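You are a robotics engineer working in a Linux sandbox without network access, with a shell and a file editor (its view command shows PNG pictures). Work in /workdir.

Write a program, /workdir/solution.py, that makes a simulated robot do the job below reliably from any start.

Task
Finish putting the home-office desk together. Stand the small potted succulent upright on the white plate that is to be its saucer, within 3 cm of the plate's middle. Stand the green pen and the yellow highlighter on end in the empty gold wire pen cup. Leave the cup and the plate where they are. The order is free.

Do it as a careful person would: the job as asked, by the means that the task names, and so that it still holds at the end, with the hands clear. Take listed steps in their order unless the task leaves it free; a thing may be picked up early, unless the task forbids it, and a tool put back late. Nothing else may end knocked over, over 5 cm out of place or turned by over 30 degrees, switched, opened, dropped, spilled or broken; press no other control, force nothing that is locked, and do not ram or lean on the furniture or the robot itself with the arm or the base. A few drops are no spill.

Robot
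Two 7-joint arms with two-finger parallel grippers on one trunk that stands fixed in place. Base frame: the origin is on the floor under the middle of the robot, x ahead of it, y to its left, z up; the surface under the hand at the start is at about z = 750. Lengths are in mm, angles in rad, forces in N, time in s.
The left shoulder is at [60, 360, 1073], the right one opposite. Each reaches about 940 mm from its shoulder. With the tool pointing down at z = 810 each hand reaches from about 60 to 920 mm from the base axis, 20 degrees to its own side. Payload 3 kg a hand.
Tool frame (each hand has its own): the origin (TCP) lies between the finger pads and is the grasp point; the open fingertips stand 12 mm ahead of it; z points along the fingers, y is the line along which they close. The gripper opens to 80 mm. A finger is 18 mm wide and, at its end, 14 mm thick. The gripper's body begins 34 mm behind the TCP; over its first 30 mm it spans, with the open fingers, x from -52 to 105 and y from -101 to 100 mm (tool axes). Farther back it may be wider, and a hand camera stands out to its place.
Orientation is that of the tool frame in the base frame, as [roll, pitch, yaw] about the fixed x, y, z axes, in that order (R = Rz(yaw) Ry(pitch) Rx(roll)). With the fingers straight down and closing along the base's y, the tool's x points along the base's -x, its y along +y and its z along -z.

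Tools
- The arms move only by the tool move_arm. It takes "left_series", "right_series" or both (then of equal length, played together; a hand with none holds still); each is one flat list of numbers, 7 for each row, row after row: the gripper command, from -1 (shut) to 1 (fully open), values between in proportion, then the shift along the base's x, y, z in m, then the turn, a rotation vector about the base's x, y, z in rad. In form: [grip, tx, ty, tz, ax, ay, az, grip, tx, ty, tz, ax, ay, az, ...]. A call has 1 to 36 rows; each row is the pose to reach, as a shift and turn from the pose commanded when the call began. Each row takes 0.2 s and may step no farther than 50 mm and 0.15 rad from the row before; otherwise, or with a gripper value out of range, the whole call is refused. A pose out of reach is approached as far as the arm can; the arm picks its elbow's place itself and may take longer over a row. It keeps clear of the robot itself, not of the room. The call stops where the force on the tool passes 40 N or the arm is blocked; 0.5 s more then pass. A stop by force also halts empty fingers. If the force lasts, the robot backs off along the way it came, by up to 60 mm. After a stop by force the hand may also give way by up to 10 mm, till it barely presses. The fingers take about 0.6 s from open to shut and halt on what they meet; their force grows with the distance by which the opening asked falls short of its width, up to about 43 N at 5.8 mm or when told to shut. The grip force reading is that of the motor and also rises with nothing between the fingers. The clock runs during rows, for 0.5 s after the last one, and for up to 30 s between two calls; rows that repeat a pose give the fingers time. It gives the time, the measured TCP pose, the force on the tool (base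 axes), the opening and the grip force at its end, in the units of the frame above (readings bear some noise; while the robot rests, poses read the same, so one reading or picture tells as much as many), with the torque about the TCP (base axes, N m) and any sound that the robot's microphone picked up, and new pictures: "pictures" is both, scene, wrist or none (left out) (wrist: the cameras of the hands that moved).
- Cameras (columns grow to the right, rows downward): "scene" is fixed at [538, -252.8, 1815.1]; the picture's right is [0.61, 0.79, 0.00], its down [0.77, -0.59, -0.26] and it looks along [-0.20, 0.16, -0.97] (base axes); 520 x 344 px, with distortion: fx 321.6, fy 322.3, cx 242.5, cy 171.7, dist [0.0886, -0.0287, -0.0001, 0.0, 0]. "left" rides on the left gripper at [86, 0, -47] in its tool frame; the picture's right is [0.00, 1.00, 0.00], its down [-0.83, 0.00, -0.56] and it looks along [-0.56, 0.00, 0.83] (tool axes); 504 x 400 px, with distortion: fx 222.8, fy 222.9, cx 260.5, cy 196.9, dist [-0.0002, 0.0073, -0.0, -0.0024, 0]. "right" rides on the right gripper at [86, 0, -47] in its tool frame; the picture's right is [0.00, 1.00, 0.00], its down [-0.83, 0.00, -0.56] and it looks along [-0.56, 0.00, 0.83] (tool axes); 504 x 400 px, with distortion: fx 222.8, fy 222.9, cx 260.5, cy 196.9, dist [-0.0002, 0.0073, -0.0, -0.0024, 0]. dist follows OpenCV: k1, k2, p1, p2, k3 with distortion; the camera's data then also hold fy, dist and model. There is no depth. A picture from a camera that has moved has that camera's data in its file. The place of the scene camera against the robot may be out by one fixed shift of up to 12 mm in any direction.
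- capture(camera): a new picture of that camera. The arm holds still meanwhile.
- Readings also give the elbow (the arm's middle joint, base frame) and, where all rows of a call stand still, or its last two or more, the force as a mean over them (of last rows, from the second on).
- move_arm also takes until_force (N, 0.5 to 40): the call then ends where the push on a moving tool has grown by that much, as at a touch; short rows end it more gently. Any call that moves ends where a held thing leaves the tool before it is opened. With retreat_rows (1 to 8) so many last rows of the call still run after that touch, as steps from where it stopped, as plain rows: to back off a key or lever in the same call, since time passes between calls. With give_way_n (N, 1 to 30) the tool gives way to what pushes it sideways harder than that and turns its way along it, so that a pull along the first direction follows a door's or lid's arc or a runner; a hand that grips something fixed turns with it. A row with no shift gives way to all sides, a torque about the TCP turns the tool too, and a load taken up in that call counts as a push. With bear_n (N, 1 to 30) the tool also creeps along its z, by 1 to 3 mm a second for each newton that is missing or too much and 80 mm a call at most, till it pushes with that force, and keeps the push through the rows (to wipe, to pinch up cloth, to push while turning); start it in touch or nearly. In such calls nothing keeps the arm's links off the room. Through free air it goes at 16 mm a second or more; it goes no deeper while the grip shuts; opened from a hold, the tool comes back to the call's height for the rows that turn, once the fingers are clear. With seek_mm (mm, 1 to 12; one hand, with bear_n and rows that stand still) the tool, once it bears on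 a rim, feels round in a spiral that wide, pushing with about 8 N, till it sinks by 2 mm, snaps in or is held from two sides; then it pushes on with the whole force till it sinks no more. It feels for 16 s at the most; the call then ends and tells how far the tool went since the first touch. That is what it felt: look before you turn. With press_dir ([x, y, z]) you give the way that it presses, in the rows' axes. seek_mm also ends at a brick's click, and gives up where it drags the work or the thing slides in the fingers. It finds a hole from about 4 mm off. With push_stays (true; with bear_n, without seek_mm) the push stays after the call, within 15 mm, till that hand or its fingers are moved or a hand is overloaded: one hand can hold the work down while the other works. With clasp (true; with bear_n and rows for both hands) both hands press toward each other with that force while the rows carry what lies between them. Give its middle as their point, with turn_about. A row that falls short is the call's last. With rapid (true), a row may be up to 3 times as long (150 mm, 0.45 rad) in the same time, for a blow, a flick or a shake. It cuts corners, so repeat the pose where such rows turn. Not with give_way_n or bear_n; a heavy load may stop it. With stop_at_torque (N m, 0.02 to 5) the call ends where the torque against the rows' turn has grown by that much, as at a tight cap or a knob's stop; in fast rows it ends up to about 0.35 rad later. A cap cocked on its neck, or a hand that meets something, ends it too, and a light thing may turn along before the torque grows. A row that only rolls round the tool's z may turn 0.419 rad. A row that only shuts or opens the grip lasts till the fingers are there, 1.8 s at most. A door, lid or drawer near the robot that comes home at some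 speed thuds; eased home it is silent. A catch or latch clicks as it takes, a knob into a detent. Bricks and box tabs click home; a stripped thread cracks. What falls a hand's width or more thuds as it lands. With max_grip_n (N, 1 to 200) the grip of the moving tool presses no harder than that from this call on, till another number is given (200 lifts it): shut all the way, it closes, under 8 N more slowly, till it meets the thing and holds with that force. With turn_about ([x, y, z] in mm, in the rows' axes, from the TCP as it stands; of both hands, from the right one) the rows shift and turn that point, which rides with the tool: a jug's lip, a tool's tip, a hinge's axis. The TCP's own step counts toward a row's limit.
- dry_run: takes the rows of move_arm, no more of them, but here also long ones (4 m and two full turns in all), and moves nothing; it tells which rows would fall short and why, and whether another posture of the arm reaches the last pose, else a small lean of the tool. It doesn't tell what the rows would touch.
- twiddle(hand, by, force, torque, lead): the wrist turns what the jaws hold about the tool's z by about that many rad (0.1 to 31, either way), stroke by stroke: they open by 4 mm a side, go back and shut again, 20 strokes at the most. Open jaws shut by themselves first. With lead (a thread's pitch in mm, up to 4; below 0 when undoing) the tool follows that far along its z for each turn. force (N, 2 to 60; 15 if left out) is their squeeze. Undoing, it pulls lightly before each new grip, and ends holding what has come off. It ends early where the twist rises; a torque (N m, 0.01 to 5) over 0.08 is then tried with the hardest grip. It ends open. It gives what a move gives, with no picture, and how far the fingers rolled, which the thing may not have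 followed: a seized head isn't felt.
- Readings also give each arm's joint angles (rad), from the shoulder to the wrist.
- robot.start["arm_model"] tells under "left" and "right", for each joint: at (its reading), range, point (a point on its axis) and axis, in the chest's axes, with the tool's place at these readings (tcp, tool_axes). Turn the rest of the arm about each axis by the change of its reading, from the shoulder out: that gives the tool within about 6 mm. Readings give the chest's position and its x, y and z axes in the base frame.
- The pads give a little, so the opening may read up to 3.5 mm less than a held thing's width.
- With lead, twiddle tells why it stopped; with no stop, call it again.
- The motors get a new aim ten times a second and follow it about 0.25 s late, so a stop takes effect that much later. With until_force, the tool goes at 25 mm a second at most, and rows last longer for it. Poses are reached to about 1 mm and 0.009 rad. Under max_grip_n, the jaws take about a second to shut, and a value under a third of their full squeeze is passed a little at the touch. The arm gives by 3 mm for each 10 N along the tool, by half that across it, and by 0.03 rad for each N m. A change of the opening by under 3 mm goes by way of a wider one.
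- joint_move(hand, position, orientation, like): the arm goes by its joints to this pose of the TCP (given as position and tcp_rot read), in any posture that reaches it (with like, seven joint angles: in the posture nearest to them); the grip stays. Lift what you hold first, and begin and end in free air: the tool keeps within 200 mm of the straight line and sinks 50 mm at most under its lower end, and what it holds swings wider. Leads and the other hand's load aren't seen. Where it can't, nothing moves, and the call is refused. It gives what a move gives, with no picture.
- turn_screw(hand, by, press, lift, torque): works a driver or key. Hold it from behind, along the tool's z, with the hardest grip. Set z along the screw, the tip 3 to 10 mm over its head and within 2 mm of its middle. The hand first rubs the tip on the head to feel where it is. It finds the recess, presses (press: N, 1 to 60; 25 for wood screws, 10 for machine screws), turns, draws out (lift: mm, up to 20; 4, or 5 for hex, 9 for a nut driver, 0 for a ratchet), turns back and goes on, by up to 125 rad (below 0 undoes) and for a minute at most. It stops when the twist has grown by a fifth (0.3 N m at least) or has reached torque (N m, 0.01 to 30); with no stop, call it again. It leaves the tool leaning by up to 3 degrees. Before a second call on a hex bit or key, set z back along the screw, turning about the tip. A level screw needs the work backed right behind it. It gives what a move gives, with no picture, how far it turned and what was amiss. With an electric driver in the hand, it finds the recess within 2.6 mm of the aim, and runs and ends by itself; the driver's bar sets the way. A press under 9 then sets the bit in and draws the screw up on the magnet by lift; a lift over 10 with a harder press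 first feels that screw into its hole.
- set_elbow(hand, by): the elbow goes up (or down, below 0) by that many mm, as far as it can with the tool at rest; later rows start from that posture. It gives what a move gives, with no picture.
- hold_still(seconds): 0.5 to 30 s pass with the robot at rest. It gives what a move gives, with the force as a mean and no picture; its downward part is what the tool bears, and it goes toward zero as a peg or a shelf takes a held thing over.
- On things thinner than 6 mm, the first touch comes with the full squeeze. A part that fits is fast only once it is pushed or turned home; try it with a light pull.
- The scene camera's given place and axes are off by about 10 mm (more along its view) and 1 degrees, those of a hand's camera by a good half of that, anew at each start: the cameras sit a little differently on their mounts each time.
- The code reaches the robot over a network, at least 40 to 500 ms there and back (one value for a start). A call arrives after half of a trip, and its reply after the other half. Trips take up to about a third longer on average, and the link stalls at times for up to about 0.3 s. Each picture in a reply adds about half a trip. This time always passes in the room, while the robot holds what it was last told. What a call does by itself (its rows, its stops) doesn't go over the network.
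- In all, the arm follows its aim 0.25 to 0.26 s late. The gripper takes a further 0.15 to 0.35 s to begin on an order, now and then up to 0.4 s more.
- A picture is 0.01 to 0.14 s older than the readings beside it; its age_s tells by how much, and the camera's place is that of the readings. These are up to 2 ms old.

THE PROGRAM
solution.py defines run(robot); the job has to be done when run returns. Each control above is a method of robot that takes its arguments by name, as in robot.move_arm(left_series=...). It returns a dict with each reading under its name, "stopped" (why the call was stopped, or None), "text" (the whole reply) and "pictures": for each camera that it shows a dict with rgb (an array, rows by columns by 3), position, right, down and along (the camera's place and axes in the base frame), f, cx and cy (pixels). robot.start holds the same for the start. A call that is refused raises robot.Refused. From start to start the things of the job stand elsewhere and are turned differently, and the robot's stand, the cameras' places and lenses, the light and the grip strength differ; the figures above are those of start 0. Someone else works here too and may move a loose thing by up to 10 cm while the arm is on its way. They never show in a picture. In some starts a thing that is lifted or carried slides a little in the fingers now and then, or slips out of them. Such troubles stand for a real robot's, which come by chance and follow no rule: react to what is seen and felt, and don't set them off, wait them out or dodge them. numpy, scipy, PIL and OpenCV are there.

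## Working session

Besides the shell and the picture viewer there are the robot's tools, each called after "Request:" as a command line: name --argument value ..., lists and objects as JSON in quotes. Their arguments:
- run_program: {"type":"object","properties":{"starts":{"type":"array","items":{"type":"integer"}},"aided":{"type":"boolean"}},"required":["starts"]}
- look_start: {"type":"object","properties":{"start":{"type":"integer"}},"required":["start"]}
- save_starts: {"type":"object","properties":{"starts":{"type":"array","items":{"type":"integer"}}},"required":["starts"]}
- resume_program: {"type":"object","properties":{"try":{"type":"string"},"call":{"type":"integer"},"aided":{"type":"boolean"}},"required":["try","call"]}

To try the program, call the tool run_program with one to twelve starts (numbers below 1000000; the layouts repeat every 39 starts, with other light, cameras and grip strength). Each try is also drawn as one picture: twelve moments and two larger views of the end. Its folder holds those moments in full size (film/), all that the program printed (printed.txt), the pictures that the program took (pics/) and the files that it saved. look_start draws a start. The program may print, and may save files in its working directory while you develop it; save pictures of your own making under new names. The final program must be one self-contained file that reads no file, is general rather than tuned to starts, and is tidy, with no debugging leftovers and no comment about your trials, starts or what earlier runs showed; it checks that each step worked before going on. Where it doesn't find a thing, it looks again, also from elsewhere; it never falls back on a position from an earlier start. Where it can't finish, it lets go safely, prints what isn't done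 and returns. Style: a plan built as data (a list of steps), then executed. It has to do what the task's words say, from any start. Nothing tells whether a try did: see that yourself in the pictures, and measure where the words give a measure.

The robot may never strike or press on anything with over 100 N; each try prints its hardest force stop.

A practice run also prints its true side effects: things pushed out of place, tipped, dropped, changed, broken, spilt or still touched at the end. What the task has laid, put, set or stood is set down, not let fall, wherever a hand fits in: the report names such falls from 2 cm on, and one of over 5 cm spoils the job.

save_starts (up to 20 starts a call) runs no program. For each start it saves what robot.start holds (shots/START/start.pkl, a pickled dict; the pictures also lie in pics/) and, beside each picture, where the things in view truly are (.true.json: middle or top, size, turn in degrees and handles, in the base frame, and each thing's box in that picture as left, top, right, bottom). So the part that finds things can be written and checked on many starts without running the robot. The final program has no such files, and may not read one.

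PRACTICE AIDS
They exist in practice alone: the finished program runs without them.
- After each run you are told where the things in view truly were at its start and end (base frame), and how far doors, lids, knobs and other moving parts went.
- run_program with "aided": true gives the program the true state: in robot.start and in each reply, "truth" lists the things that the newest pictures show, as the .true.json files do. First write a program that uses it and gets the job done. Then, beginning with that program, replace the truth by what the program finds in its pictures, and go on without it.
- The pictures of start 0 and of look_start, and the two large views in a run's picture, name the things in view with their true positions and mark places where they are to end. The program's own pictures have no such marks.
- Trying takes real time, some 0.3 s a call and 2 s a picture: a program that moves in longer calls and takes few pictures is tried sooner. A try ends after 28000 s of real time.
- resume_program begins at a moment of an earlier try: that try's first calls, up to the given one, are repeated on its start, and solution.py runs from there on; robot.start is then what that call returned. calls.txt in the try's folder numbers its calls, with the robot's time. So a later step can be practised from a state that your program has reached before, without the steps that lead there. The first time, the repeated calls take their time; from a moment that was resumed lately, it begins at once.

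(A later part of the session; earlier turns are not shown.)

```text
truly, at the start (base frame, mm): potted succulent middle [486.0, -100.0, 810.0], turned -88.0 degrees; side plate middle [346.0, -436.0, 760.0], turned -104.0 degrees; pen middle [316.0, -95.0, 755.0], turned -63.0 degrees; pen cup top [500.0, 110.0, 753.0], turned -90.0 degrees; highlighter middle [531.0, 296.0, 758.0], turned 111.0 degrees; pen cup middle [500.0, 110.0, 801.0], turned -90.0 degrees; number pad plus key middle [644.0, 212.0, 761.0], slid to -0.0 (shut 0.0, open 2.0); mouse middle [660.0, 90.0, 766.0], turned -90.0 degrees; number pad clear key middle [624.0, 241.0, 761.0], slid to -0.0 (shut 0.0, open 2.0); number pad dot key middle [644.0, 231.0, 761.0], slid to -0.0 (shut 0.0, open 2.0); number pad dash key middle [665.0, 212.0, 761.0], slid to -0.0 (shut 0.0, open 2.0); left mouse button middle [690.0, 103.0, 767.0], slid to -0.0 (shut 0.0, open 1.0); number pad three key middle [665.0, 231.0, 761.0], slid to -0.0 (shut 0.0, open 2.0); number pad zero key middle [644.0, 260.0, 761.0], slid to -0.0 (shut 0.0, open 2.0); number pad star key middle [685.0, 212.0, 761.0], slid to -0.0 (shut 0.0, open 2.0); right mouse button middle [690.0, 77.0, 767.0], slid to -0.0 (shut 0.0, open 1.0)
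truly, at the end (base frame, mm): potted succulent middle [486.0, -100.0, 810.0], turned -88.0 degrees; side plate middle [346.0, -436.0, 760.0], turned -104.0 degrees; pen middle [316.0, -95.0, 755.0], turned -63.0 degrees; pen cup top [500.0, 110.0, 753.0], turned -90.0 degrees; highlighter middle [531.0, 296.0, 758.0], turned 111.0 degrees; pen cup middle [500.0, 110.0, 801.0], turned -90.0 degrees; mouse middle [660.0, 90.0, 766.0], turned -90.0 degrees; whiteboard eraser middle [610.0, -25.0, 764.0], turned -66.0 degrees; mouse wheel middle [690.0, 90.0, 772.0], turned to 0.1 degrees (shut 0.0, open 90.0); left mouse button middle [690.0, 103.0, 767.0], slid to -0.0 (shut 0.0, open 1.0); right mouse button middle [690.0, 77.0, 767.0], slid to -0.0 (shut 0.0, open 1.0); middle desk drawer middle [400.0, 25.0, 654.0], slid to 0.0 (shut 0.0, open 320.0); number pad end key middle [726.0, 221.0, 761.0], slid to -0.0 (shut 0.0, open 2.0); number pad home key middle [726.0, 260.0, 761.0], slid to -0.0 (shut 0.0, open 2.0); del key middle [685.0, 316.0, 761.0], slid to -0.0 (shut 0.0, open 2.0); back key middle [706.0, 321.0, 761.0], slid to -0.0 (shut 0.0, open 2.0)
truly, parts that move: number pad plus key slides from 0 (shut) to 2 (open) mm: -0 at the start, -0 to -0 on the way, -0 at the end; number pad clear key slides from 0 (shut) to 2 (open) mm: -0 at the start, -0 to -0 on the way, -0 at the end; number pad dot key slides from 0 (shut) to 2 (open) mm: -0 at the start, -0 to -0 on the way, -0 at the end; number pad dash key slides from 0 (shut) to 2 (open) mm: -0 at the start, -0 to -0 on the way, -0 at the end; left mouse button slides from 0 (shut) to 1 (open) mm: -0 at the start, -0 to -0 on the way, -0 at the end; number pad three key slides from 0 (shut) to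 2 (open) mm: -0 at the start, -0 to -0 on the way, -0 at the end; number pad zero key slides from 0 (shut) to 2 (open) mm: -0 at the start, -0 to -0 on the way, -0 at the end; number pad star key slides from 0 (shut) to 2 (open) mm: -0 at the start, -0 to -0 on the way, -0 at the end

start 22: the program ran to its end; ended at 62 s after 23 calls; force stops 0; side effects: none; picture: runs/006_start22/film.png
truly, at the start (base frame, mm): potted succulent middle [440.0, -35.0, 810.0], turned 26.0 degrees; side plate middle [436.0, -356.0, 760.0], turned 43.0 degrees; pen middle [416.0, 54.0, 755.0], turned 12.0 degrees; pen cup top [600.0, 160.0, 753.0], turned -90.0 degrees; highlighter middle [551.0, 240.0, 758.0], turned -13.0 degrees; mug middle [720.0, -170.0, 797.0], turned -120.0 degrees; pen cup middle [600.0, 160.0, 801.0], turned -90.0 degrees; stapler arm middle [766.0, -361.0, 791.0], turned to -0.0 degrees (shut 0.0, open 9.0); number pad clear key middle [724.0, 291.0, 761.0], slid to -0.0 (shut 0.0, open 2.0); right arrow key middle [724.0, 356.0, 761.0], slid to -0.0 (shut 0.0, open 2.0); down arrow key middle [724.0, 376.0, 761.0], slid to -0.0 (shut 0.0, open 2.0); number pad dot key middle [745.0, 281.0, 761.0], slid to -0.0 (shut 0.0, open 2.0); number pad zero key middle [745.0, 310.0, 761.0], slid to -0.0 (shut 0.0, open 2.0); number pad plus key middle [745.0, 262.0, 761.0], slid to -0.0 (shut 0.0, open 2.0); up arrow key middle [724.0, 395.0, 761.0], slid to -0.0 (shut 0.0, open 2.0); stapler middle [765.0, -360.0, 766.0], turned -62.0 degrees
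truly, at the end (base frame, mm): potted succulent middle [440.0, -35.0, 810.0], turned 26.0 degrees; side plate middle [436.0, -356.0, 760.0], turned 43.0 degrees; pen middle [416.0, 54.0, 755.0], turned 12.0 degrees; pen cup top [600.0, 160.0, 753.0], turned -90.0 degrees; highlighter middle [551.0, 240.0, 758.0], turned -13.0 degrees; pen cup middle [600.0, 160.0, 801.0], turned -90.0 degrees; mouse middle [760.0, 140.0, 766.0], turned -90.0 degrees; whiteboard eraser middle [710.0, 25.0, 764.0], turned -66.0 degrees; mouse wheel middle [790.0, 140.0, 772.0], turned to 0.1 degrees (shut 0.0, open 90.0); left mouse button middle [790.0, 153.0, 767.0], slid to -0.0 (shut 0.0, open 1.0); right mouse button middle [790.0, 126.0, 767.0], slid to -0.0 (shut 0.0, open 1.0); middle desk drawer middle [500.0, 74.0, 654.0], slid to 0.0 (shut 0.0, open 320.0); label feed button middle [858.0, -48.0, 790.0], slid to -0.0 (shut 0.0, open 2.0); mug middle [720.0, -170.0, 797.0], turned -120.0 degrees; label printer middle [948.0, -20.0, 787.0], turned -90.0 degrees; rubber stamp middle [650.0, -700.0, 789.0], turned -55.0 degrees
truly, parts that move: stapler arm turns from 0 (shut) to 9 (open) degrees: -0 at the start, -0 to -0 on the way, -0 at the end; number pad clear key slides from 0 (shut) to 2 (open) mm: -0 at the start, -0 to -0 on the way, -0 at the end; right arrow key slides from 0 (shut) to 2 (open) mm: -0 at the start, -0 to -0 on the way, -0 at the end; down arrow key slides from 0 (shut) to 2 (open) mm: -0 at the start, -0 to -0 on the way, -0 at the end; number pad dot key slides from 0 (shut) to 2 (open) mm: -0 at the start, -0 to -0 on the way, -0 at the end; number pad zero key slides from 0 (shut) to 2 (open) mm: -0 at the start, -0 to -0 on the way, -0 at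 the end; number pad plus key slides from 0 (shut) to 2 (open) mm: -0 at the start, -0 to -0 on the way, -0 at the end; up arrow key slides from 0 (shut) to 2 (open) mm: -0 at the start, -0 to -0 on the way, -0 at the end
```

```bash
cd /workdir; cat > show.py <<'E'
import pickle,sys,cv2,numpy as np
def grid(ims,cols,out='/tmp/m.png',sc=1):
    h=max(i.shape[0] for i in ims);w=max(i.shape[1] for i in ims)
    m=np.zeros((h*((len(ims)+cols-1)//cols),w*cols,3),np.uint8)
    for k,i in enumerate(ims):
        if i.ndim==2: i=np.dstack([i]*3)
        m[h*(k//cols):h*(k//cols)+i.shape[0],w*(k%cols):w*(k%cols)+i.shape[1]]=i
    if sc!=1: m=cv2.resize(m,None,fx=sc,fy=sc,interpolation=cv2.INTER_AREA if sc<1 else cv2.INTER_CUBIC)
    cv2.imwrite(out,m[...,::-1])
def lab(im,t):
    im=np.ascontiguousarray(im).copy(); cv2.putText(im,t,(3,14),0,.45,(255,255,0),1); return im
E
python - <<'E'
from show import *
d=pickle.load(open('runs/006_start3/data.pkl','rb'))
grid([lab(e['pic']['rgb'],e['tag']+' '+e['hand']) for e in d['log'] if e['tag'] not in('v1','v3','half') or (e['tag']=='half' and e['hand']=='left')][:16],4,sc=.95)
E
```

```text
(no output)
```

View /tmp/m.png

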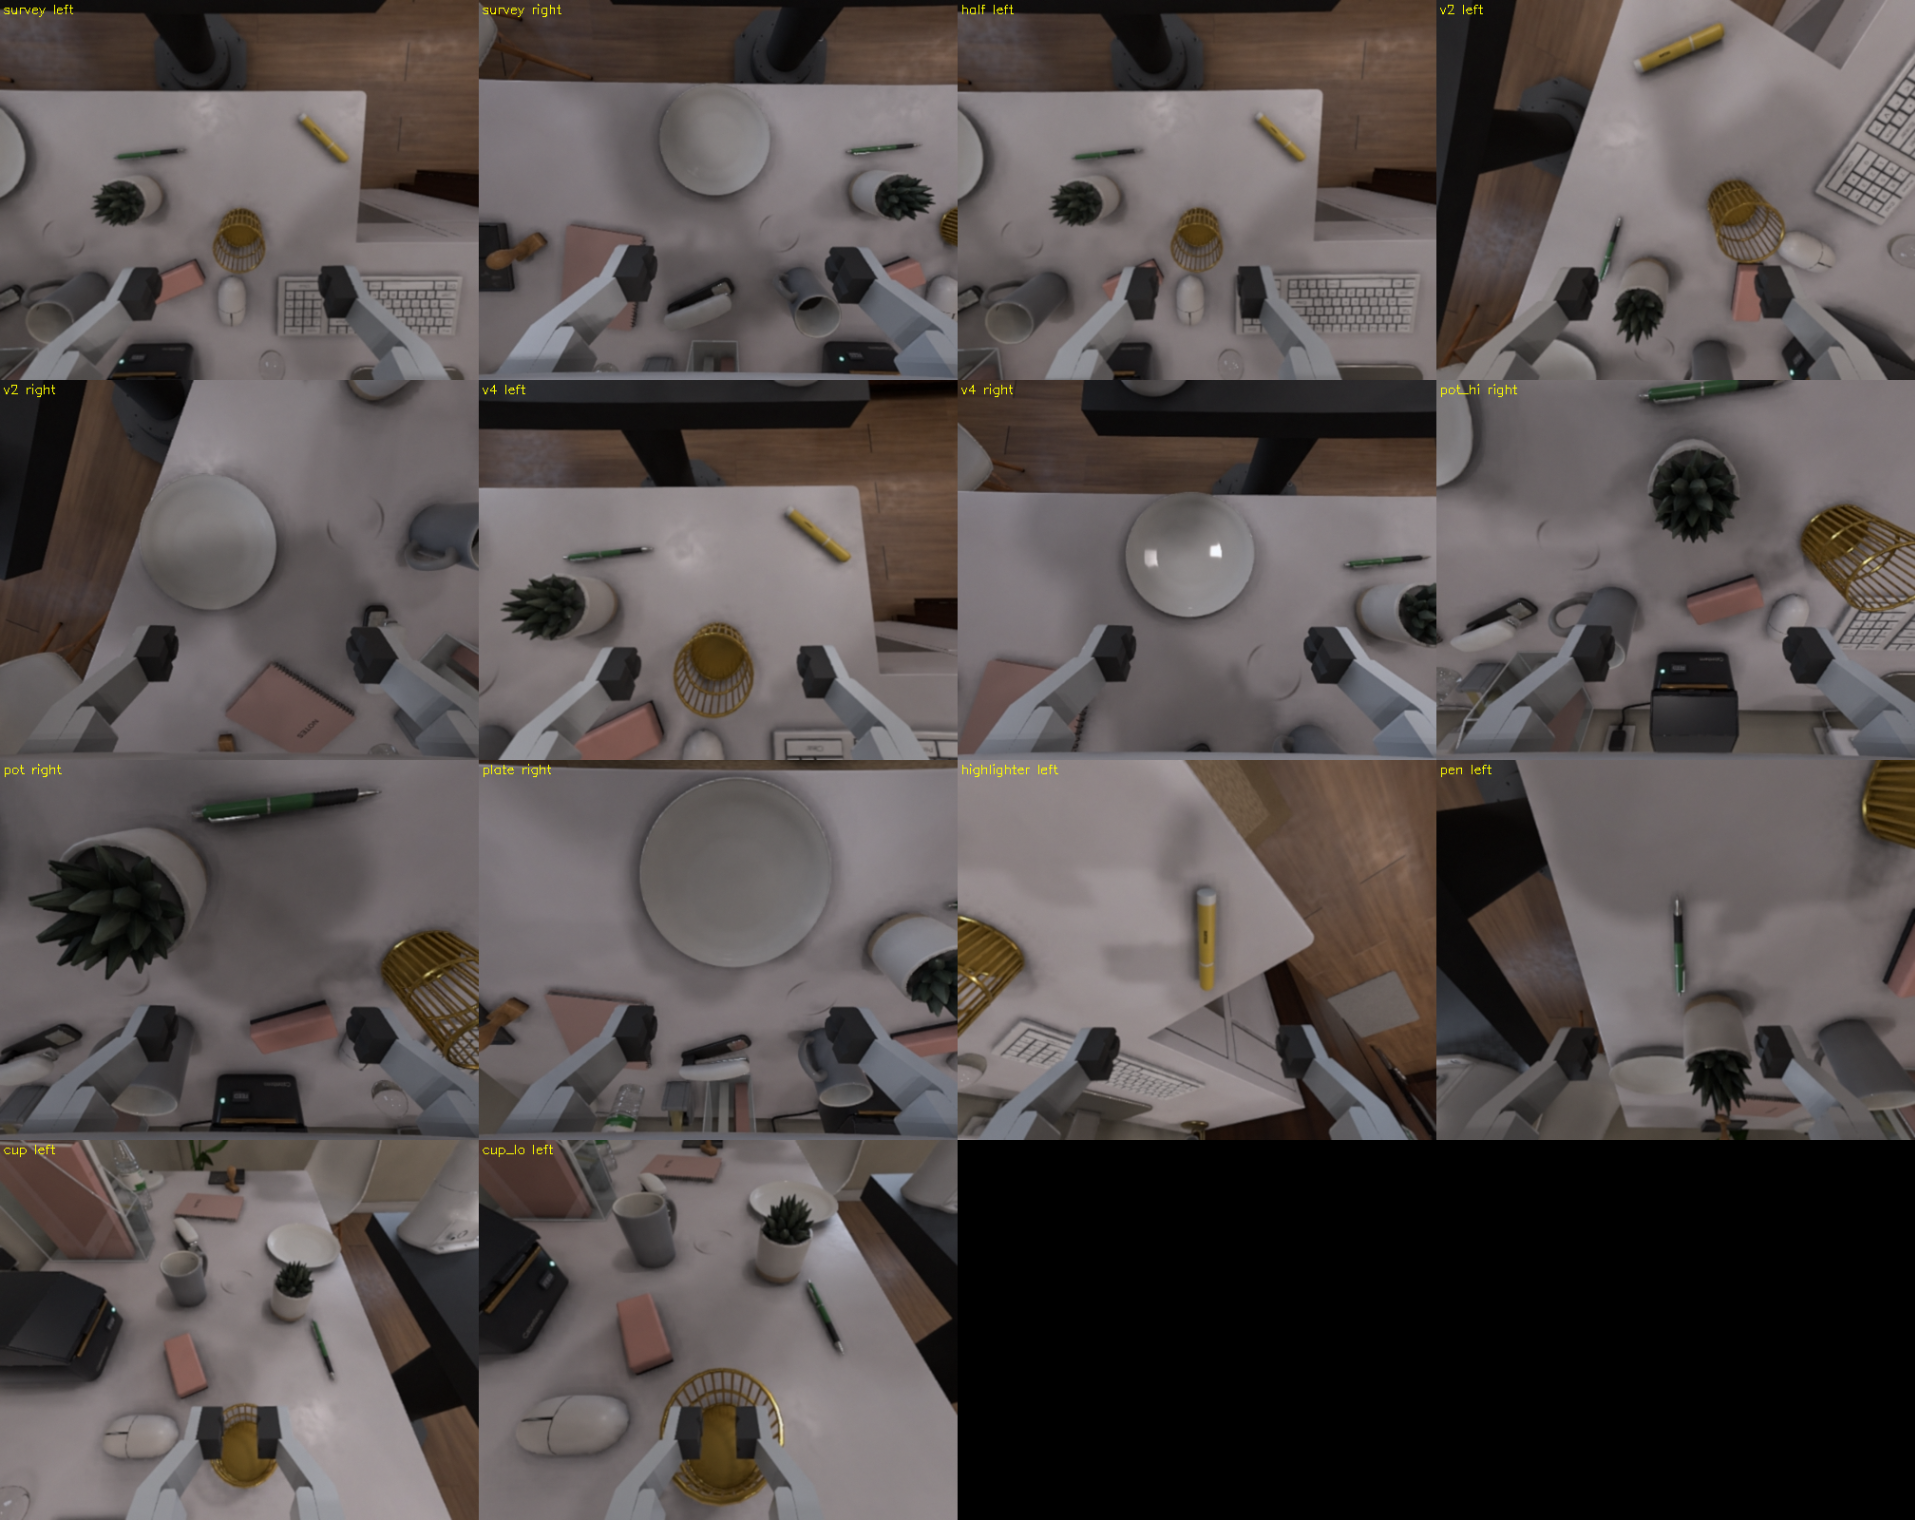

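```bash
cd /workdir; cat > ba.py <<'E'
import pickle,numpy as np,cv2,glob,itertools,time
from scipy.spatial.transform import Rotation as Rot
from scipy.optimize import least_squares
def cam(p): return np.array(p['position'],float), np.column_stack([p['right'],p['down'],p['along']])
def norm(p,uv):
    K=np.array([[p['f'],0,p['cx']],[0,p['fy'],p['cy']],[0,0,1]])
    n=cv2.undistortPoints(np.asarray(uv,float).reshape(-1,1,2),K,np.array(p['dist'])).reshape(-1,2); return np.c_[n,np.ones(len(n))]
sift=cv2.SIFT_create(contrastThreshold=0.01,enable_precise_upscale=True)
def feats(p):
    g=cv2.cvtColor(p['rgb'],cv2.COLOR_RGB2GRAY); g=cv2.normalize(g,None,0,255,cv2.NORM_MINMAX)
    k,d=sift.detectAndCompute(g,None); return np.array([a.pt for a in k]),d
def solve(pics,useF=False):
    F=[feats(p) for p in pics]; M=[]
    for i,j in itertools.combinations(range(len(pics)),2):
        m=[a for a,b in cv2.BFMatcher().knnMatch(F[i][1],F[j][1],k=2) if a.distance<.75*b.distance]
        a=F[i][0][[x.queryIdx for x in m]];b=F[j][0][[x.trainIdx for x in m]]
        ok=np.linalg.norm(a-b,axis=1)>4
        if ok.sum(): M.append((i,j,norm(pics[i],a[ok]),norm(pics[j],b[ok])))
    def res(x):
        dR=Rot.from_rotvec(x[3:6]/200).as_matrix(); out=[]; s=np.array([1/(1+x[6]/200)]*2+[1]) if useF else 1
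        for i,j,a,b in M:
            ci,Ri=cam(pics[i]);cj,Rj=cam(pics[j]); t=(cj+Rj@x[:3])-(ci+Ri@x[:3])
            Ra,Rb=Ri@dR,Rj@dR; E=Ra.T@np.cross(np.eye(3),t)@Rb
            l1=(b*s)@E.T; l2=(a*s)@E
            out.append(222*np.sum(a*s*l1,1)/np.sqrt((l1[:,:2]**2).sum(1)+(l2[:,:2]**2).sum(1)))
        return np.r_[np.concatenate(out),x[:3]/30,x[3:]/10]
    x=np.zeros(7 if useF else 6)
    for fs in [5,1.5,.5]:
        r=least_squares(res,x,loss='cauchy',f_scale=fs); x=r.x
    cov=np.linalg.inv(r.jac.T@r.jac)*.3**2
    return x,(abs(r.fun)<1).sum(),np.median(abs(r.fun[abs(r.fun)<2])),np.sqrt(np.diag(cov))
if __name__=='__main__':
    np.set_printoptions(precision=1,suppress=True,linewidth=150); out={}
    for f in sorted(glob.glob('runs/006*/data.pkl')):
        d=pickle.load(open(f,'rb'))
        for h in ['left','right']:
            pics=[e['pic'] for e in d['log'] if e['hand']==h and e['tag'] in('survey','v1','v2','v3','v4','plate','cup')]
            x,n,m,sd=solve(pics); xf=solve(pics,True)[0]
            p3=[e['pic'] for e in d['log'] if e['hand']==h and e['tag'] in('survey','v1','v2','v3')]
            x3=solve(p3)[0]
            out[f,h]=x; print(f[9:-9],h[0],x,n,round(m,2),sd[:3],'| f',xf[[2,6]],'| 4v',(x3-x)[:3])
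    pickle.dump(out,open('ba.pkl','wb'))
E
time python ba.py
```

```text
start0 l [-5.7  2.5 -1.5 -1.6  1.1  2.1] 255 0.31 [0.1 0.1 0.3] | f [-272420.9  975470.5] | 4v [3.5 1.4 2.8]
start0 r [ 7.7 -6.7 15.3 -2.3 -1.6  0.7] 59 0.57 [0.2 0.4 0.7] | f [-424686.7  632463.1] | 4v [0.  5.1 3. ]
start1 l [ 0.4 -1.3 -2.3  1.   3.7  0.4] 302 0.22 [0.2 0.2 0.3] | f [-353099.2  972513.9] | 4v [ 0.4  0.1 -1.7]
start1 r [-3.2  5.5  4.4  1.4  2.2 -0.7] 123 0.27 [0.3 0.3 0.3] | f [-380458.4  879734.7] | 4v [-24.8 -10.3 -46.3]
start13 l [ 2.7 -0.2  6.7  0.9 -1.  -2.7] 227 0.25 [0.1 0.2 0.3] | f [-339694.9 1014624.8] | 4v [ 4.4 -9.7 -1.4]
start13 r [-4.5  8.2 -9.5  0.2 -0.1  0.2] 113 0.36 [0.1 0.1 0.4] | f [-651385.7  913917.1] | 4v [ 3.3 10.   6.3]
start15 l [ 3.2 -2.9 -2.   1.2 -0.8 -1.4] 243 0.23 [0.1 0.2 0.4] | f [-311374.2 1004019.8] | 4v [-1.5 -0.7 12.6]
start15 r [ 5.6 -3.9  5.6 -1.  -0.1  2.2] 150 0.38 [0.3 0.4 0.3] | f [-651795.4 1043506.9] | 4v [ -8.7  -9.6 -10.5]
start2 l [-2.5 -5.7 -8.   0.4 -0.8 -0.9] 182 0.45 [0.1 0.1 0.5] | f [-192366.5 1087276.1] | 4v [ 1.6 -3.6  6.6]
start2 r [  1.4  -4.4 -14.5   1.5   1.6   1.5] 113 0.38 [0.1 0.3 0.8] | f [-287503.3  827354.6] | 4v [-0.4  3.1 -0.9]
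start22 l [ 0.1  0.   5.4  0.8 -1.2  1. ] 326 0.3 [0.1 0.2 0.3] | f [-403587.8 1005791.1] | 4v [-0.4  1.7 -3.5]
start22 r [-4.  -1.2 -0.3  0.1  1.2  0.9] 137 0.27 [0.1 0.4 0.9] | f [-351598.6  817695.8] | 4v [  4.1 -23.   73.8]
start3 l [ 4.2 -5.6 -9.4  0.   0.3  1.8] 224 0.27 [0.2 0.2 0.3] | f [-307277.2  836383.8] | 4v [0.3 0.1 0.6]
start3 r [-6.3 13.4  2.3  1.9 -0.8 -2. ] 104 0.48 [0.3 0.2 0.9] | f [-142813.9 1009844.4] | 4v [  6.5 -18.   11.8]
start4 l [ 10.6   3.5 -14.    1.7  -3.3   1.8] 183 0.63 [0.1 0.1 0.3] | f [-322946.1 1126853.8] | 4v [-5.1 -0.4  8.5]
start4 r [-2.  -1.4  0.8 -0.1 -0.6 -1. ] 151 0.26 [0.1 0.1 0.5] | f [-26161.5 880900.2] | 4v [ 6.5 11.5 11.2]
start5 l [-2.9  2.2  8.8 -1.1 -1.3  0.8] 246 0.3 [0.1 0.2 0.6] | f [-409626.7  906451.1] | 4v [-0.5 -0.3 -4.1]
start5 r [  4.3   5.7 -10.9   0.6   0.8  -1.6] 117 0.29 [0.2 0.3 0.6] | f [-443708.5  921569. ] | 4v [-0.6  4.1 -0.5]
start6 l [ 2.5 -3.4  9.1  0.3  2.6 -2.3] 267 0.22 [0.1 0.2 0.3] | f [-410192.5  994955. ] | 4v [-0.7 -0.   1.3]
start6 r [ 0.2 -1.4 -4.4  1.5 -1.9  2.4] 180 0.21 [0.1 0.2 0.6] | f [-417643.4  832929.9] | 4v [-0.1  0.3 -1.4]
start7 l [-1.2  0.3 11.  -0.2  0.1  1.6] 248 0.2 [0.1 0.1 0.4] | f [-418398.7  948327. ] | 4v [ 0.  -0.3  0.7]
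start7 r [ 1.   4.9 -5.6 -1.2  1.6  1.8] 109 0.3 [0.1 0.1 0.9] | f [-845961.6  959384.5] | 4v [-3.   1.  36.9]
start8 l [  4.6 -16.6   3.9  -5.9  -1.1  -1.3] 229 0.44 [0.1 0.1 0.3] | f [-218870.8  979697.7] | 4v [-1.7 11.6 -4.3]
start8 r [ 7.9 -8.9  6.2 -0.3 -4.1 -1. ] 70 0.46 [0.2 0.1 0.3] | f [-473520.4  878829.6] | 4v [10.8 -7.9 31.2]
real	0m58.285s
user	1m12.070s
sys	0m3.138s
```

```bash
cd /workdir; python - <<'E'
from show import *
ims=[]
for s,h,tag in [(4,'right','v2'),(6,'left','v1'),(7,'right','v2')]:
    d=pickle.load(open(f'runs/006_start{s}/data.pkl','rb'))
    e=[e for e in d['log'] if e['tag']==tag and e['hand']==h][0]
    im=cv2.resize(e['pic']['rgb'][250:380,70:450],None,fx=4.5,fy=4.5,interpolation=cv2.INTER_CUBIC)
    im=(255*(im/255.)**.6).astype(np.uint8)
    ims.append(im)
grid(ims,1)
E
```

```text
(no output)
```

View /tmp/m.png

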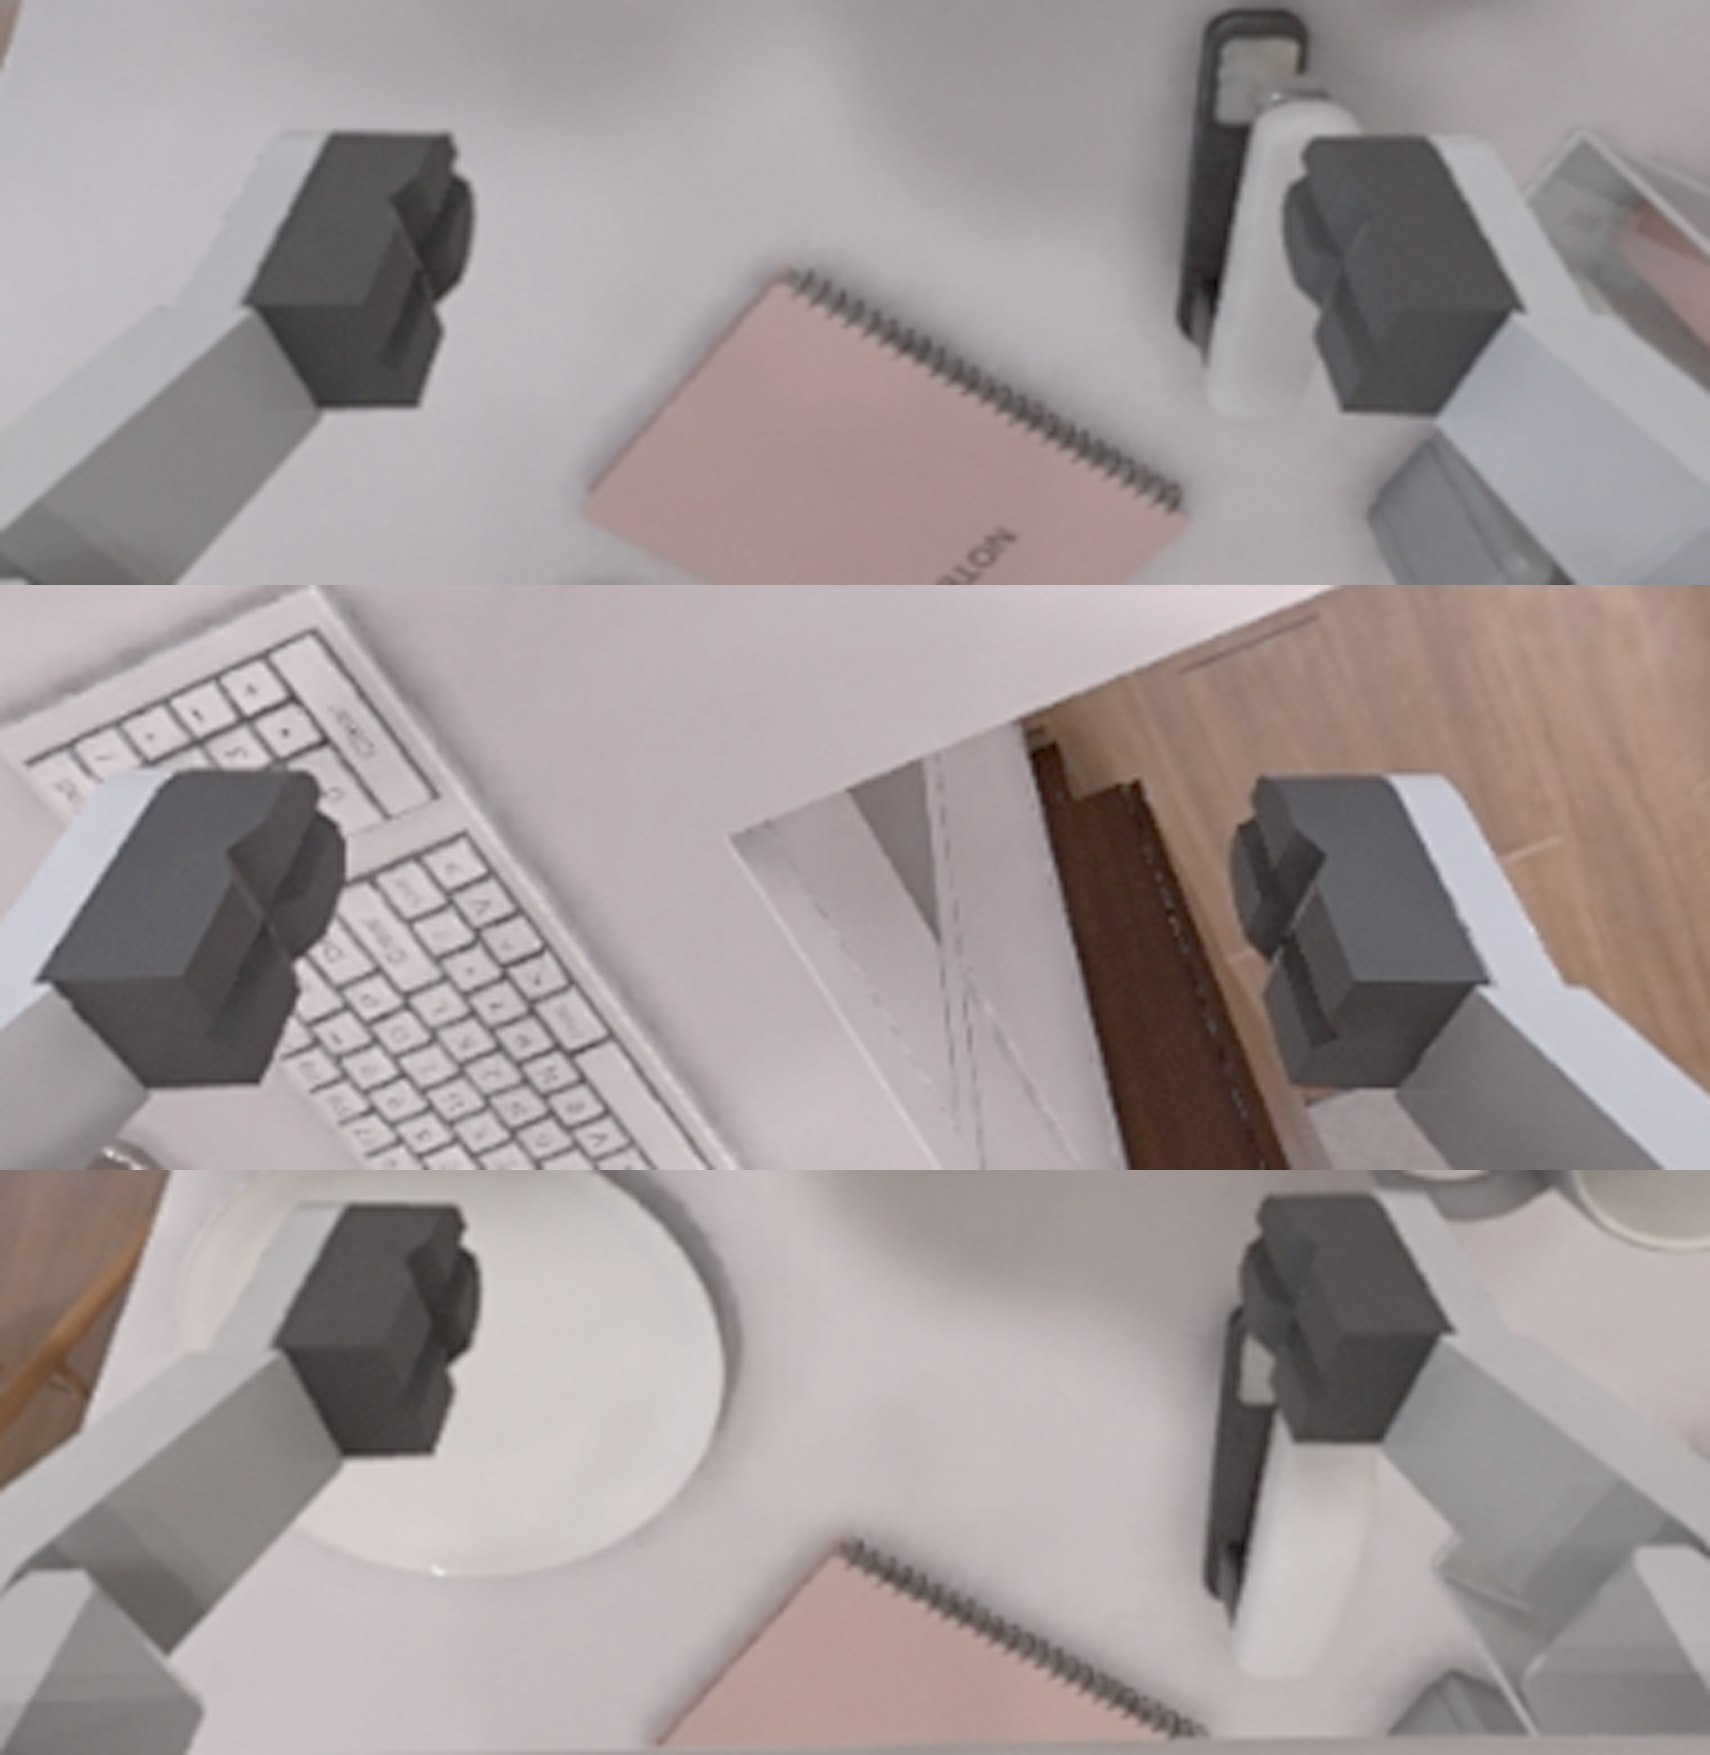

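```bash
cd /workdir; mkdir -p src; cat > src/a_head.py <<'E'
import itertools
from dataclasses import dataclass

import cv2
import numpy as np
from scipy.optimize import minimize
from scipy.spatial.transform import Rotation

DESK = 750.0
UP = np.array([0.0, 0.0, 1.0])


def unit(angle):
    return np.array([np.cos(angle), np.sin(angle)])


def wrap(angle):
    return (angle + np.pi) % (2 * np.pi) - np.pi
E
cat > src/b_view.py <<'E'


# ---------------------------------------------------------------- pictures

def sample(image, uv):
    """The image's values at pixel places of any shape; 0 outside of it."""
    flat = uv.reshape(-1, 2).astype(np.float32)
    padded = np.zeros((-(-len(flat) // 1024) * 1024, 2), np.float32)
    padded[:len(flat)] = flat
    values = cv2.remap(image, padded.reshape(-1, 1024, 2), None, cv2.INTER_LINEAR)
    return values.reshape(len(padded), -1)[:len(flat)].reshape(uv.shape[:-1] + image.shape[2:])


def gradient(image, sigma):
    smooth = cv2.GaussianBlur(image, (0, 0), sigma)
    return np.dstack(np.gradient(smooth)[::-1])


class View:
    """A picture with its camera; `shift` corrects the camera's place, in its own axes."""

    def __init__(self, picture, shift=(0, 0, 0)):
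        self.axes = np.column_stack([picture[k] for k in ("right", "down", "along")])
        self.place = np.asarray(picture["position"], float) + self.axes @ shift
        self.focal = np.array([picture["f"], picture.get("fy", picture["f"])])
        self.middle = np.array([picture["cx"], picture["cy"]])
        self.dist = np.asarray(picture.get("dist", np.zeros(5)), float)
        rgb = np.asarray(picture["rgb"], np.float32)
        grey = rgb.mean(axis=2)
        desk = np.median(rgb[grey >= np.percentile(grey, 60)], axis=0)
        red, green, blue = np.log(rgb / desk + 0.08).transpose(2, 0, 1)
        self.light = (red + green + blue) / 3
        self.green = green - red
        self.yellow = np.minimum(red, green) - blue
        self.inside = np.ones_like(grey)

    def pixels(self, local):
        """Where points given in the camera's axes show."""
        depth = local[..., 2]
        x, y = np.moveaxis(np.clip(local[..., :2] / np.maximum(depth, 1)[..., None], -1.6, 1.6), -1, 0)
        k1, k2, p1, p2, k3 = self.dist
        r2 = x * x + y * y
        radial = 1 + r2 * (k1 + r2 * (k2 + r2 * k3))
        bent = np.stack([x * radial + 2 * p1 * x * y + p2 * (r2 + 2 * x * x),
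                         y * radial + 2 * p2 * x * y + p1 * (r2 + 2 * y * y)], axis=-1)
        return np.where(depth[..., None] > 1, bent * self.focal + self.middle, -99.0)

    def project(self, points):
        return self.pixels((points - self.place) @ self.axes)

    def read(self, image, xy, height):
        """The image's values at these places, so high over the desk."""
        z = np.broadcast_to(DESK + np.asarray(height), xy.shape[:-1])
        return sample(image, self.project(np.concatenate([xy, z[..., None]], axis=-1)))


def pad_outline(width):
    """Points on the outline of the two dark finger pads, and the way it runs there (tool axes)."""
    corners = np.array(PAD_CORNERS, float) + [0, width / 2, 0]
    points, ways = [], []
    for side in (1, -1):
        for a, b in itertools.pairwise(corners * [1, side, 1]):
            points += list(np.linspace(a, b, 10)[2:-2])
            ways += [side * (b - a)] * 6
    return np.array(points), np.array(ways)


def camera_shift(shots):
    """How far a hand camera sits off its given place, from where it shows its own finger pads."""
    fits = []
    for picture, place, axes, width in shots:
        view = View(picture)
        points, ways = pad_outline(width)
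        local = (points @ axes.T + place - view.place) @ view.axes
        run = view.pixels(local + 0.01 * ways @ axes.T @ view.axes) - view.pixels(local)
        outward = run[:, ::-1] * [1, -1] / np.linalg.norm(run, axis=1)[:, None]
        fits.append((view, local, outward))

    def best_fit(fit, around, reach, step, blur):
        view, local, outward = fit
        line = np.arange(-1, 1.001, step / reach) * reach
        shifts = around + np.stack(np.meshgrid(line, line, 1.5 * line), -1).reshape(-1, 3)
        slope = sample(gradient(view.light, blur), view.pixels(local - shifts[:, None]))
        return shifts, np.tanh((slope * outward).sum(-1) * blur * 3).mean(-1)

    coarse = [best_fit(fit, np.zeros(3), 20, 1.25, 2.0) for fit in fits]
    guess = coarse[0][0][np.argmax(sum(score for _, score in coarse))]
    fine = [best_fit(fit, guess, 2.5, 0.25, 1.0) for fit in fits]
    return np.median([shifts[np.argmax(score)] for shifts, score in fine], axis=0), [shifts[np.argmax(score)] for shifts, score in fine], [score.max() for shifts, score in fine]
E
cat > t_cal.py <<'E'
exec(open('src/a_head.py').read()+open('src/b_view.py').read())
from show import *
import glob,time
np.set_printoptions(precision=1,suppress=True,linewidth=170)
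PAD_CORNERS=[(8.8,0.5,12),(8.8,9.7,12),(8.8,10.6,-5.8),(-8.8,9.6,-5.8),(-8.8,0.2,-5.8),(-8.8,0.2,-1)]
ba=pickle.load(open('ba.pkl','rb')); ims=[]; out={}
for f in sorted(glob.glob('runs/006*/data.pkl')):
    d=pickle.load(open(f,'rb'))
    for h in ['left','right']:
        E=[e for e in d['log'] if e['hand']==h and e['tag'] in('survey','half','v2','v4')]
        t=time.time()
        s,al,sc=camera_shift([(e['pic'],*e['pose'],e['width']) for e in E]); al=np.array(al)
        print(f[9:-9],h[0],s,'half',al[1]-s,'ptp',np.ptp(al[[0,2,3]],axis=0),'sc',np.round(np.array(sc)*100),'ba',ba[f,h][:3],round(time.time()-t,1))
        out[f,h]=s
        e=E[0]; v=View(e['pic'],al[0]); p,w=pad_outline(e['width']); uv=v.project(p@e['pose'][1].T+e['pose'][0])
        im=cv2.resize(e['pic']['rgb'][240:370,80:440],None,fx=3,fy=3,interpolation=cv2.INTER_CUBIC)
        for a in uv: cv2.circle(im,tuple(((a-[80,240]+.5)*3).astype(int)),1,(255,0,0),-1)
        ims.append(im)
grid(ims[:6],2,sc=.85); pickle.dump(out,open('shift.pkl','wb'))
print(np.mean(list(out.values()),0))
E
python t_cal.py
```

```text
start0 l [-6.8  6.  -2.4] half [ 0.  -1.7 -1.3] ptp [0.5 0.8 0.8] sc [50. 44. 42. 45.] ba [-5.7  2.5 -1.5] 1.8
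start0 r [ 1.9  0.1 10.5] half [-0.1  0.1 -0.4] ptp [0.8 0.2 0.4] sc [43. 43. 57. 50.] ba [ 7.7 -6.7 15.3] 2.0
start1 l [ 3.1 -2.6 -4.1] half [-0.1  0.1 -1.1] ptp [0.5 0.5 0.7] sc [47. 46. 50. 46.] ba [ 0.4 -1.3 -2.3] 1.6
start1 r [-0.9  4.7  3. ] half [-0.1 -0.7 -1.1] ptp [0.5 0.2 0.4] sc [46. 37. 49. 50.] ba [-3.2  5.5  4.4] 1.6
start13 l [ 2.7 -2.3  4.7] half [ 0.2  0.2 -0.2] ptp [1.8 1.8 1.5] sc [39. 42. 44. 41.] ba [ 2.7 -0.2  6.7] 1.7
start13 r [ -5.4   6.7 -13.5] half [-0.9 -2.2 -3.4] ptp [0.5 1.2 0. ] sc [52. 39. 50. 51.] ba [-4.5  8.2 -9.5] 1.8
start15 l [ 3.2 -4.  -4.9] half [ 0.7 -1.2 -1.5] ptp [1.5 2.5 1.1] sc [42. 47. 49. 46.] ba [ 3.2 -2.9 -2. ] 1.4
start15 r [ 4.6 -3.   6. ] half [ 0.1  0.2 -1.1] ptp [2.5 2.7 1.1] sc [32. 34. 47. 50.] ba [ 5.6 -3.9  5.6] 1.4
start2 l [-6.9 -6.4 -9.8] half [ 0.4  0.6 -0.8] ptp [1.2 2.7 3. ] sc [41. 48. 29. 51.] ba [-2.5 -5.7 -8. ] 1.5
start2 r [  3.1  -7.9 -15.9] half [ 0.1 -0.1 -1.7] ptp [0.5 0.7 0.7] sc [47. 44. 52. 43.] ba [  1.4  -4.4 -14.5] 1.5
start22 l [-0.  -1.5  3.6] half [ 0.  -0.5 -0.6] ptp [2.5 2.5 0.7] sc [51. 45. 41. 46.] ba [0.1 0.  5.4] 1.3
start22 r [-3.6 -0.6 -3.2] half [ 0.4 -3.1 -3.6] ptp [1.  0.7 0.4] sc [44. 39. 40. 49.] ba [-4.  -1.2 -0.3] 1.4
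start3 l [  3.9  -6.3 -11.4] half [-0.1 -1.  -1.3] ptp [0.2 0.2 0.7] sc [48. 46. 49. 47.] ba [ 4.2 -5.6 -9.4] 1.5
start3 r [-6.9 10.  -1.9] half [-0.1 -1.5  2.2] ptp [0.7 0.8 0.4] sc [43. 44. 47. 46.] ba [-6.3 13.4  2.3] 1.5
start4 l [ 6.1 -1.9 -3.9] half [ 0.6 -0.6 -0.2] ptp [0.7 0.3 0.4] sc [46. 45. 47. 42.] ba [ 10.6   3.5 -14. ] 1.5
start4 r [-1.6 -1.6 -0.4] half [-0.1 -0.9 -0.7] ptp [0.8 0.2 0. ] sc [43. 39. 46. 45.] ba [-2.  -1.4  0.8] 1.5
start5 l [-5.4  2.5  6.4] half [ 0.1 -0.5 -0.4] ptp [1.  0.2 0.4] sc [53. 43. 53. 56.] ba [-2.9  2.2  8.8] 1.4
start5 r [  4.8   5.2 -12.2] half [-0.8 -2.7 -2.4] ptp [0.5 0.8 0.8] sc [47. 37. 49. 51.] ba [  4.3   5.7 -10.9] 1.5
start6 l [ 5.8 -3.5  7.9] half [ 0.  -0.2 -0.7] ptp [0.7 1.  0.4] sc [46. 45. 49. 45.] ba [ 2.5 -3.4  9.1] 1.5
start6 r [-1.3 -2.9 -3.8] half [ 1.2 -2.1 -2.6] ptp [0.2 1.2 1.5] sc [49. 41. 49. 50.] ba [ 0.2 -1.4 -4.4] 1.5
start7 l [-2.8  0.4  8.8] half [-0.2 -0.4 -0.2] ptp [0.2 0.8 0.4] sc [48. 45. 49. 49.] ba [-1.2  0.3 11. ] 1.5
start7 r [-0.3  6.6 -7.3] half [ 0.  -0.6 -1.3] ptp [0.2 0.8 1.1] sc [44. 37. 43. 49.] ba [ 1.   4.9 -5.6] 2.0
start8 l [ 1.7 -3.1 -0. ] half [ 0.  -0.9 -1.1] ptp [0.3 0.3 0.4] sc [39. 44. 37. 51.] ba [  4.6 -16.6   3.9] 2.1
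start8 r [ 2.6 -7.5  1.9] half [-0.4 -2.  -1.5] ptp [2.5 3.  1.9] sc [33. 41. 49. 38.] ba [ 7.9 -8.9  6.2] 1.8
[ 0.1 -0.5 -1.8]
```

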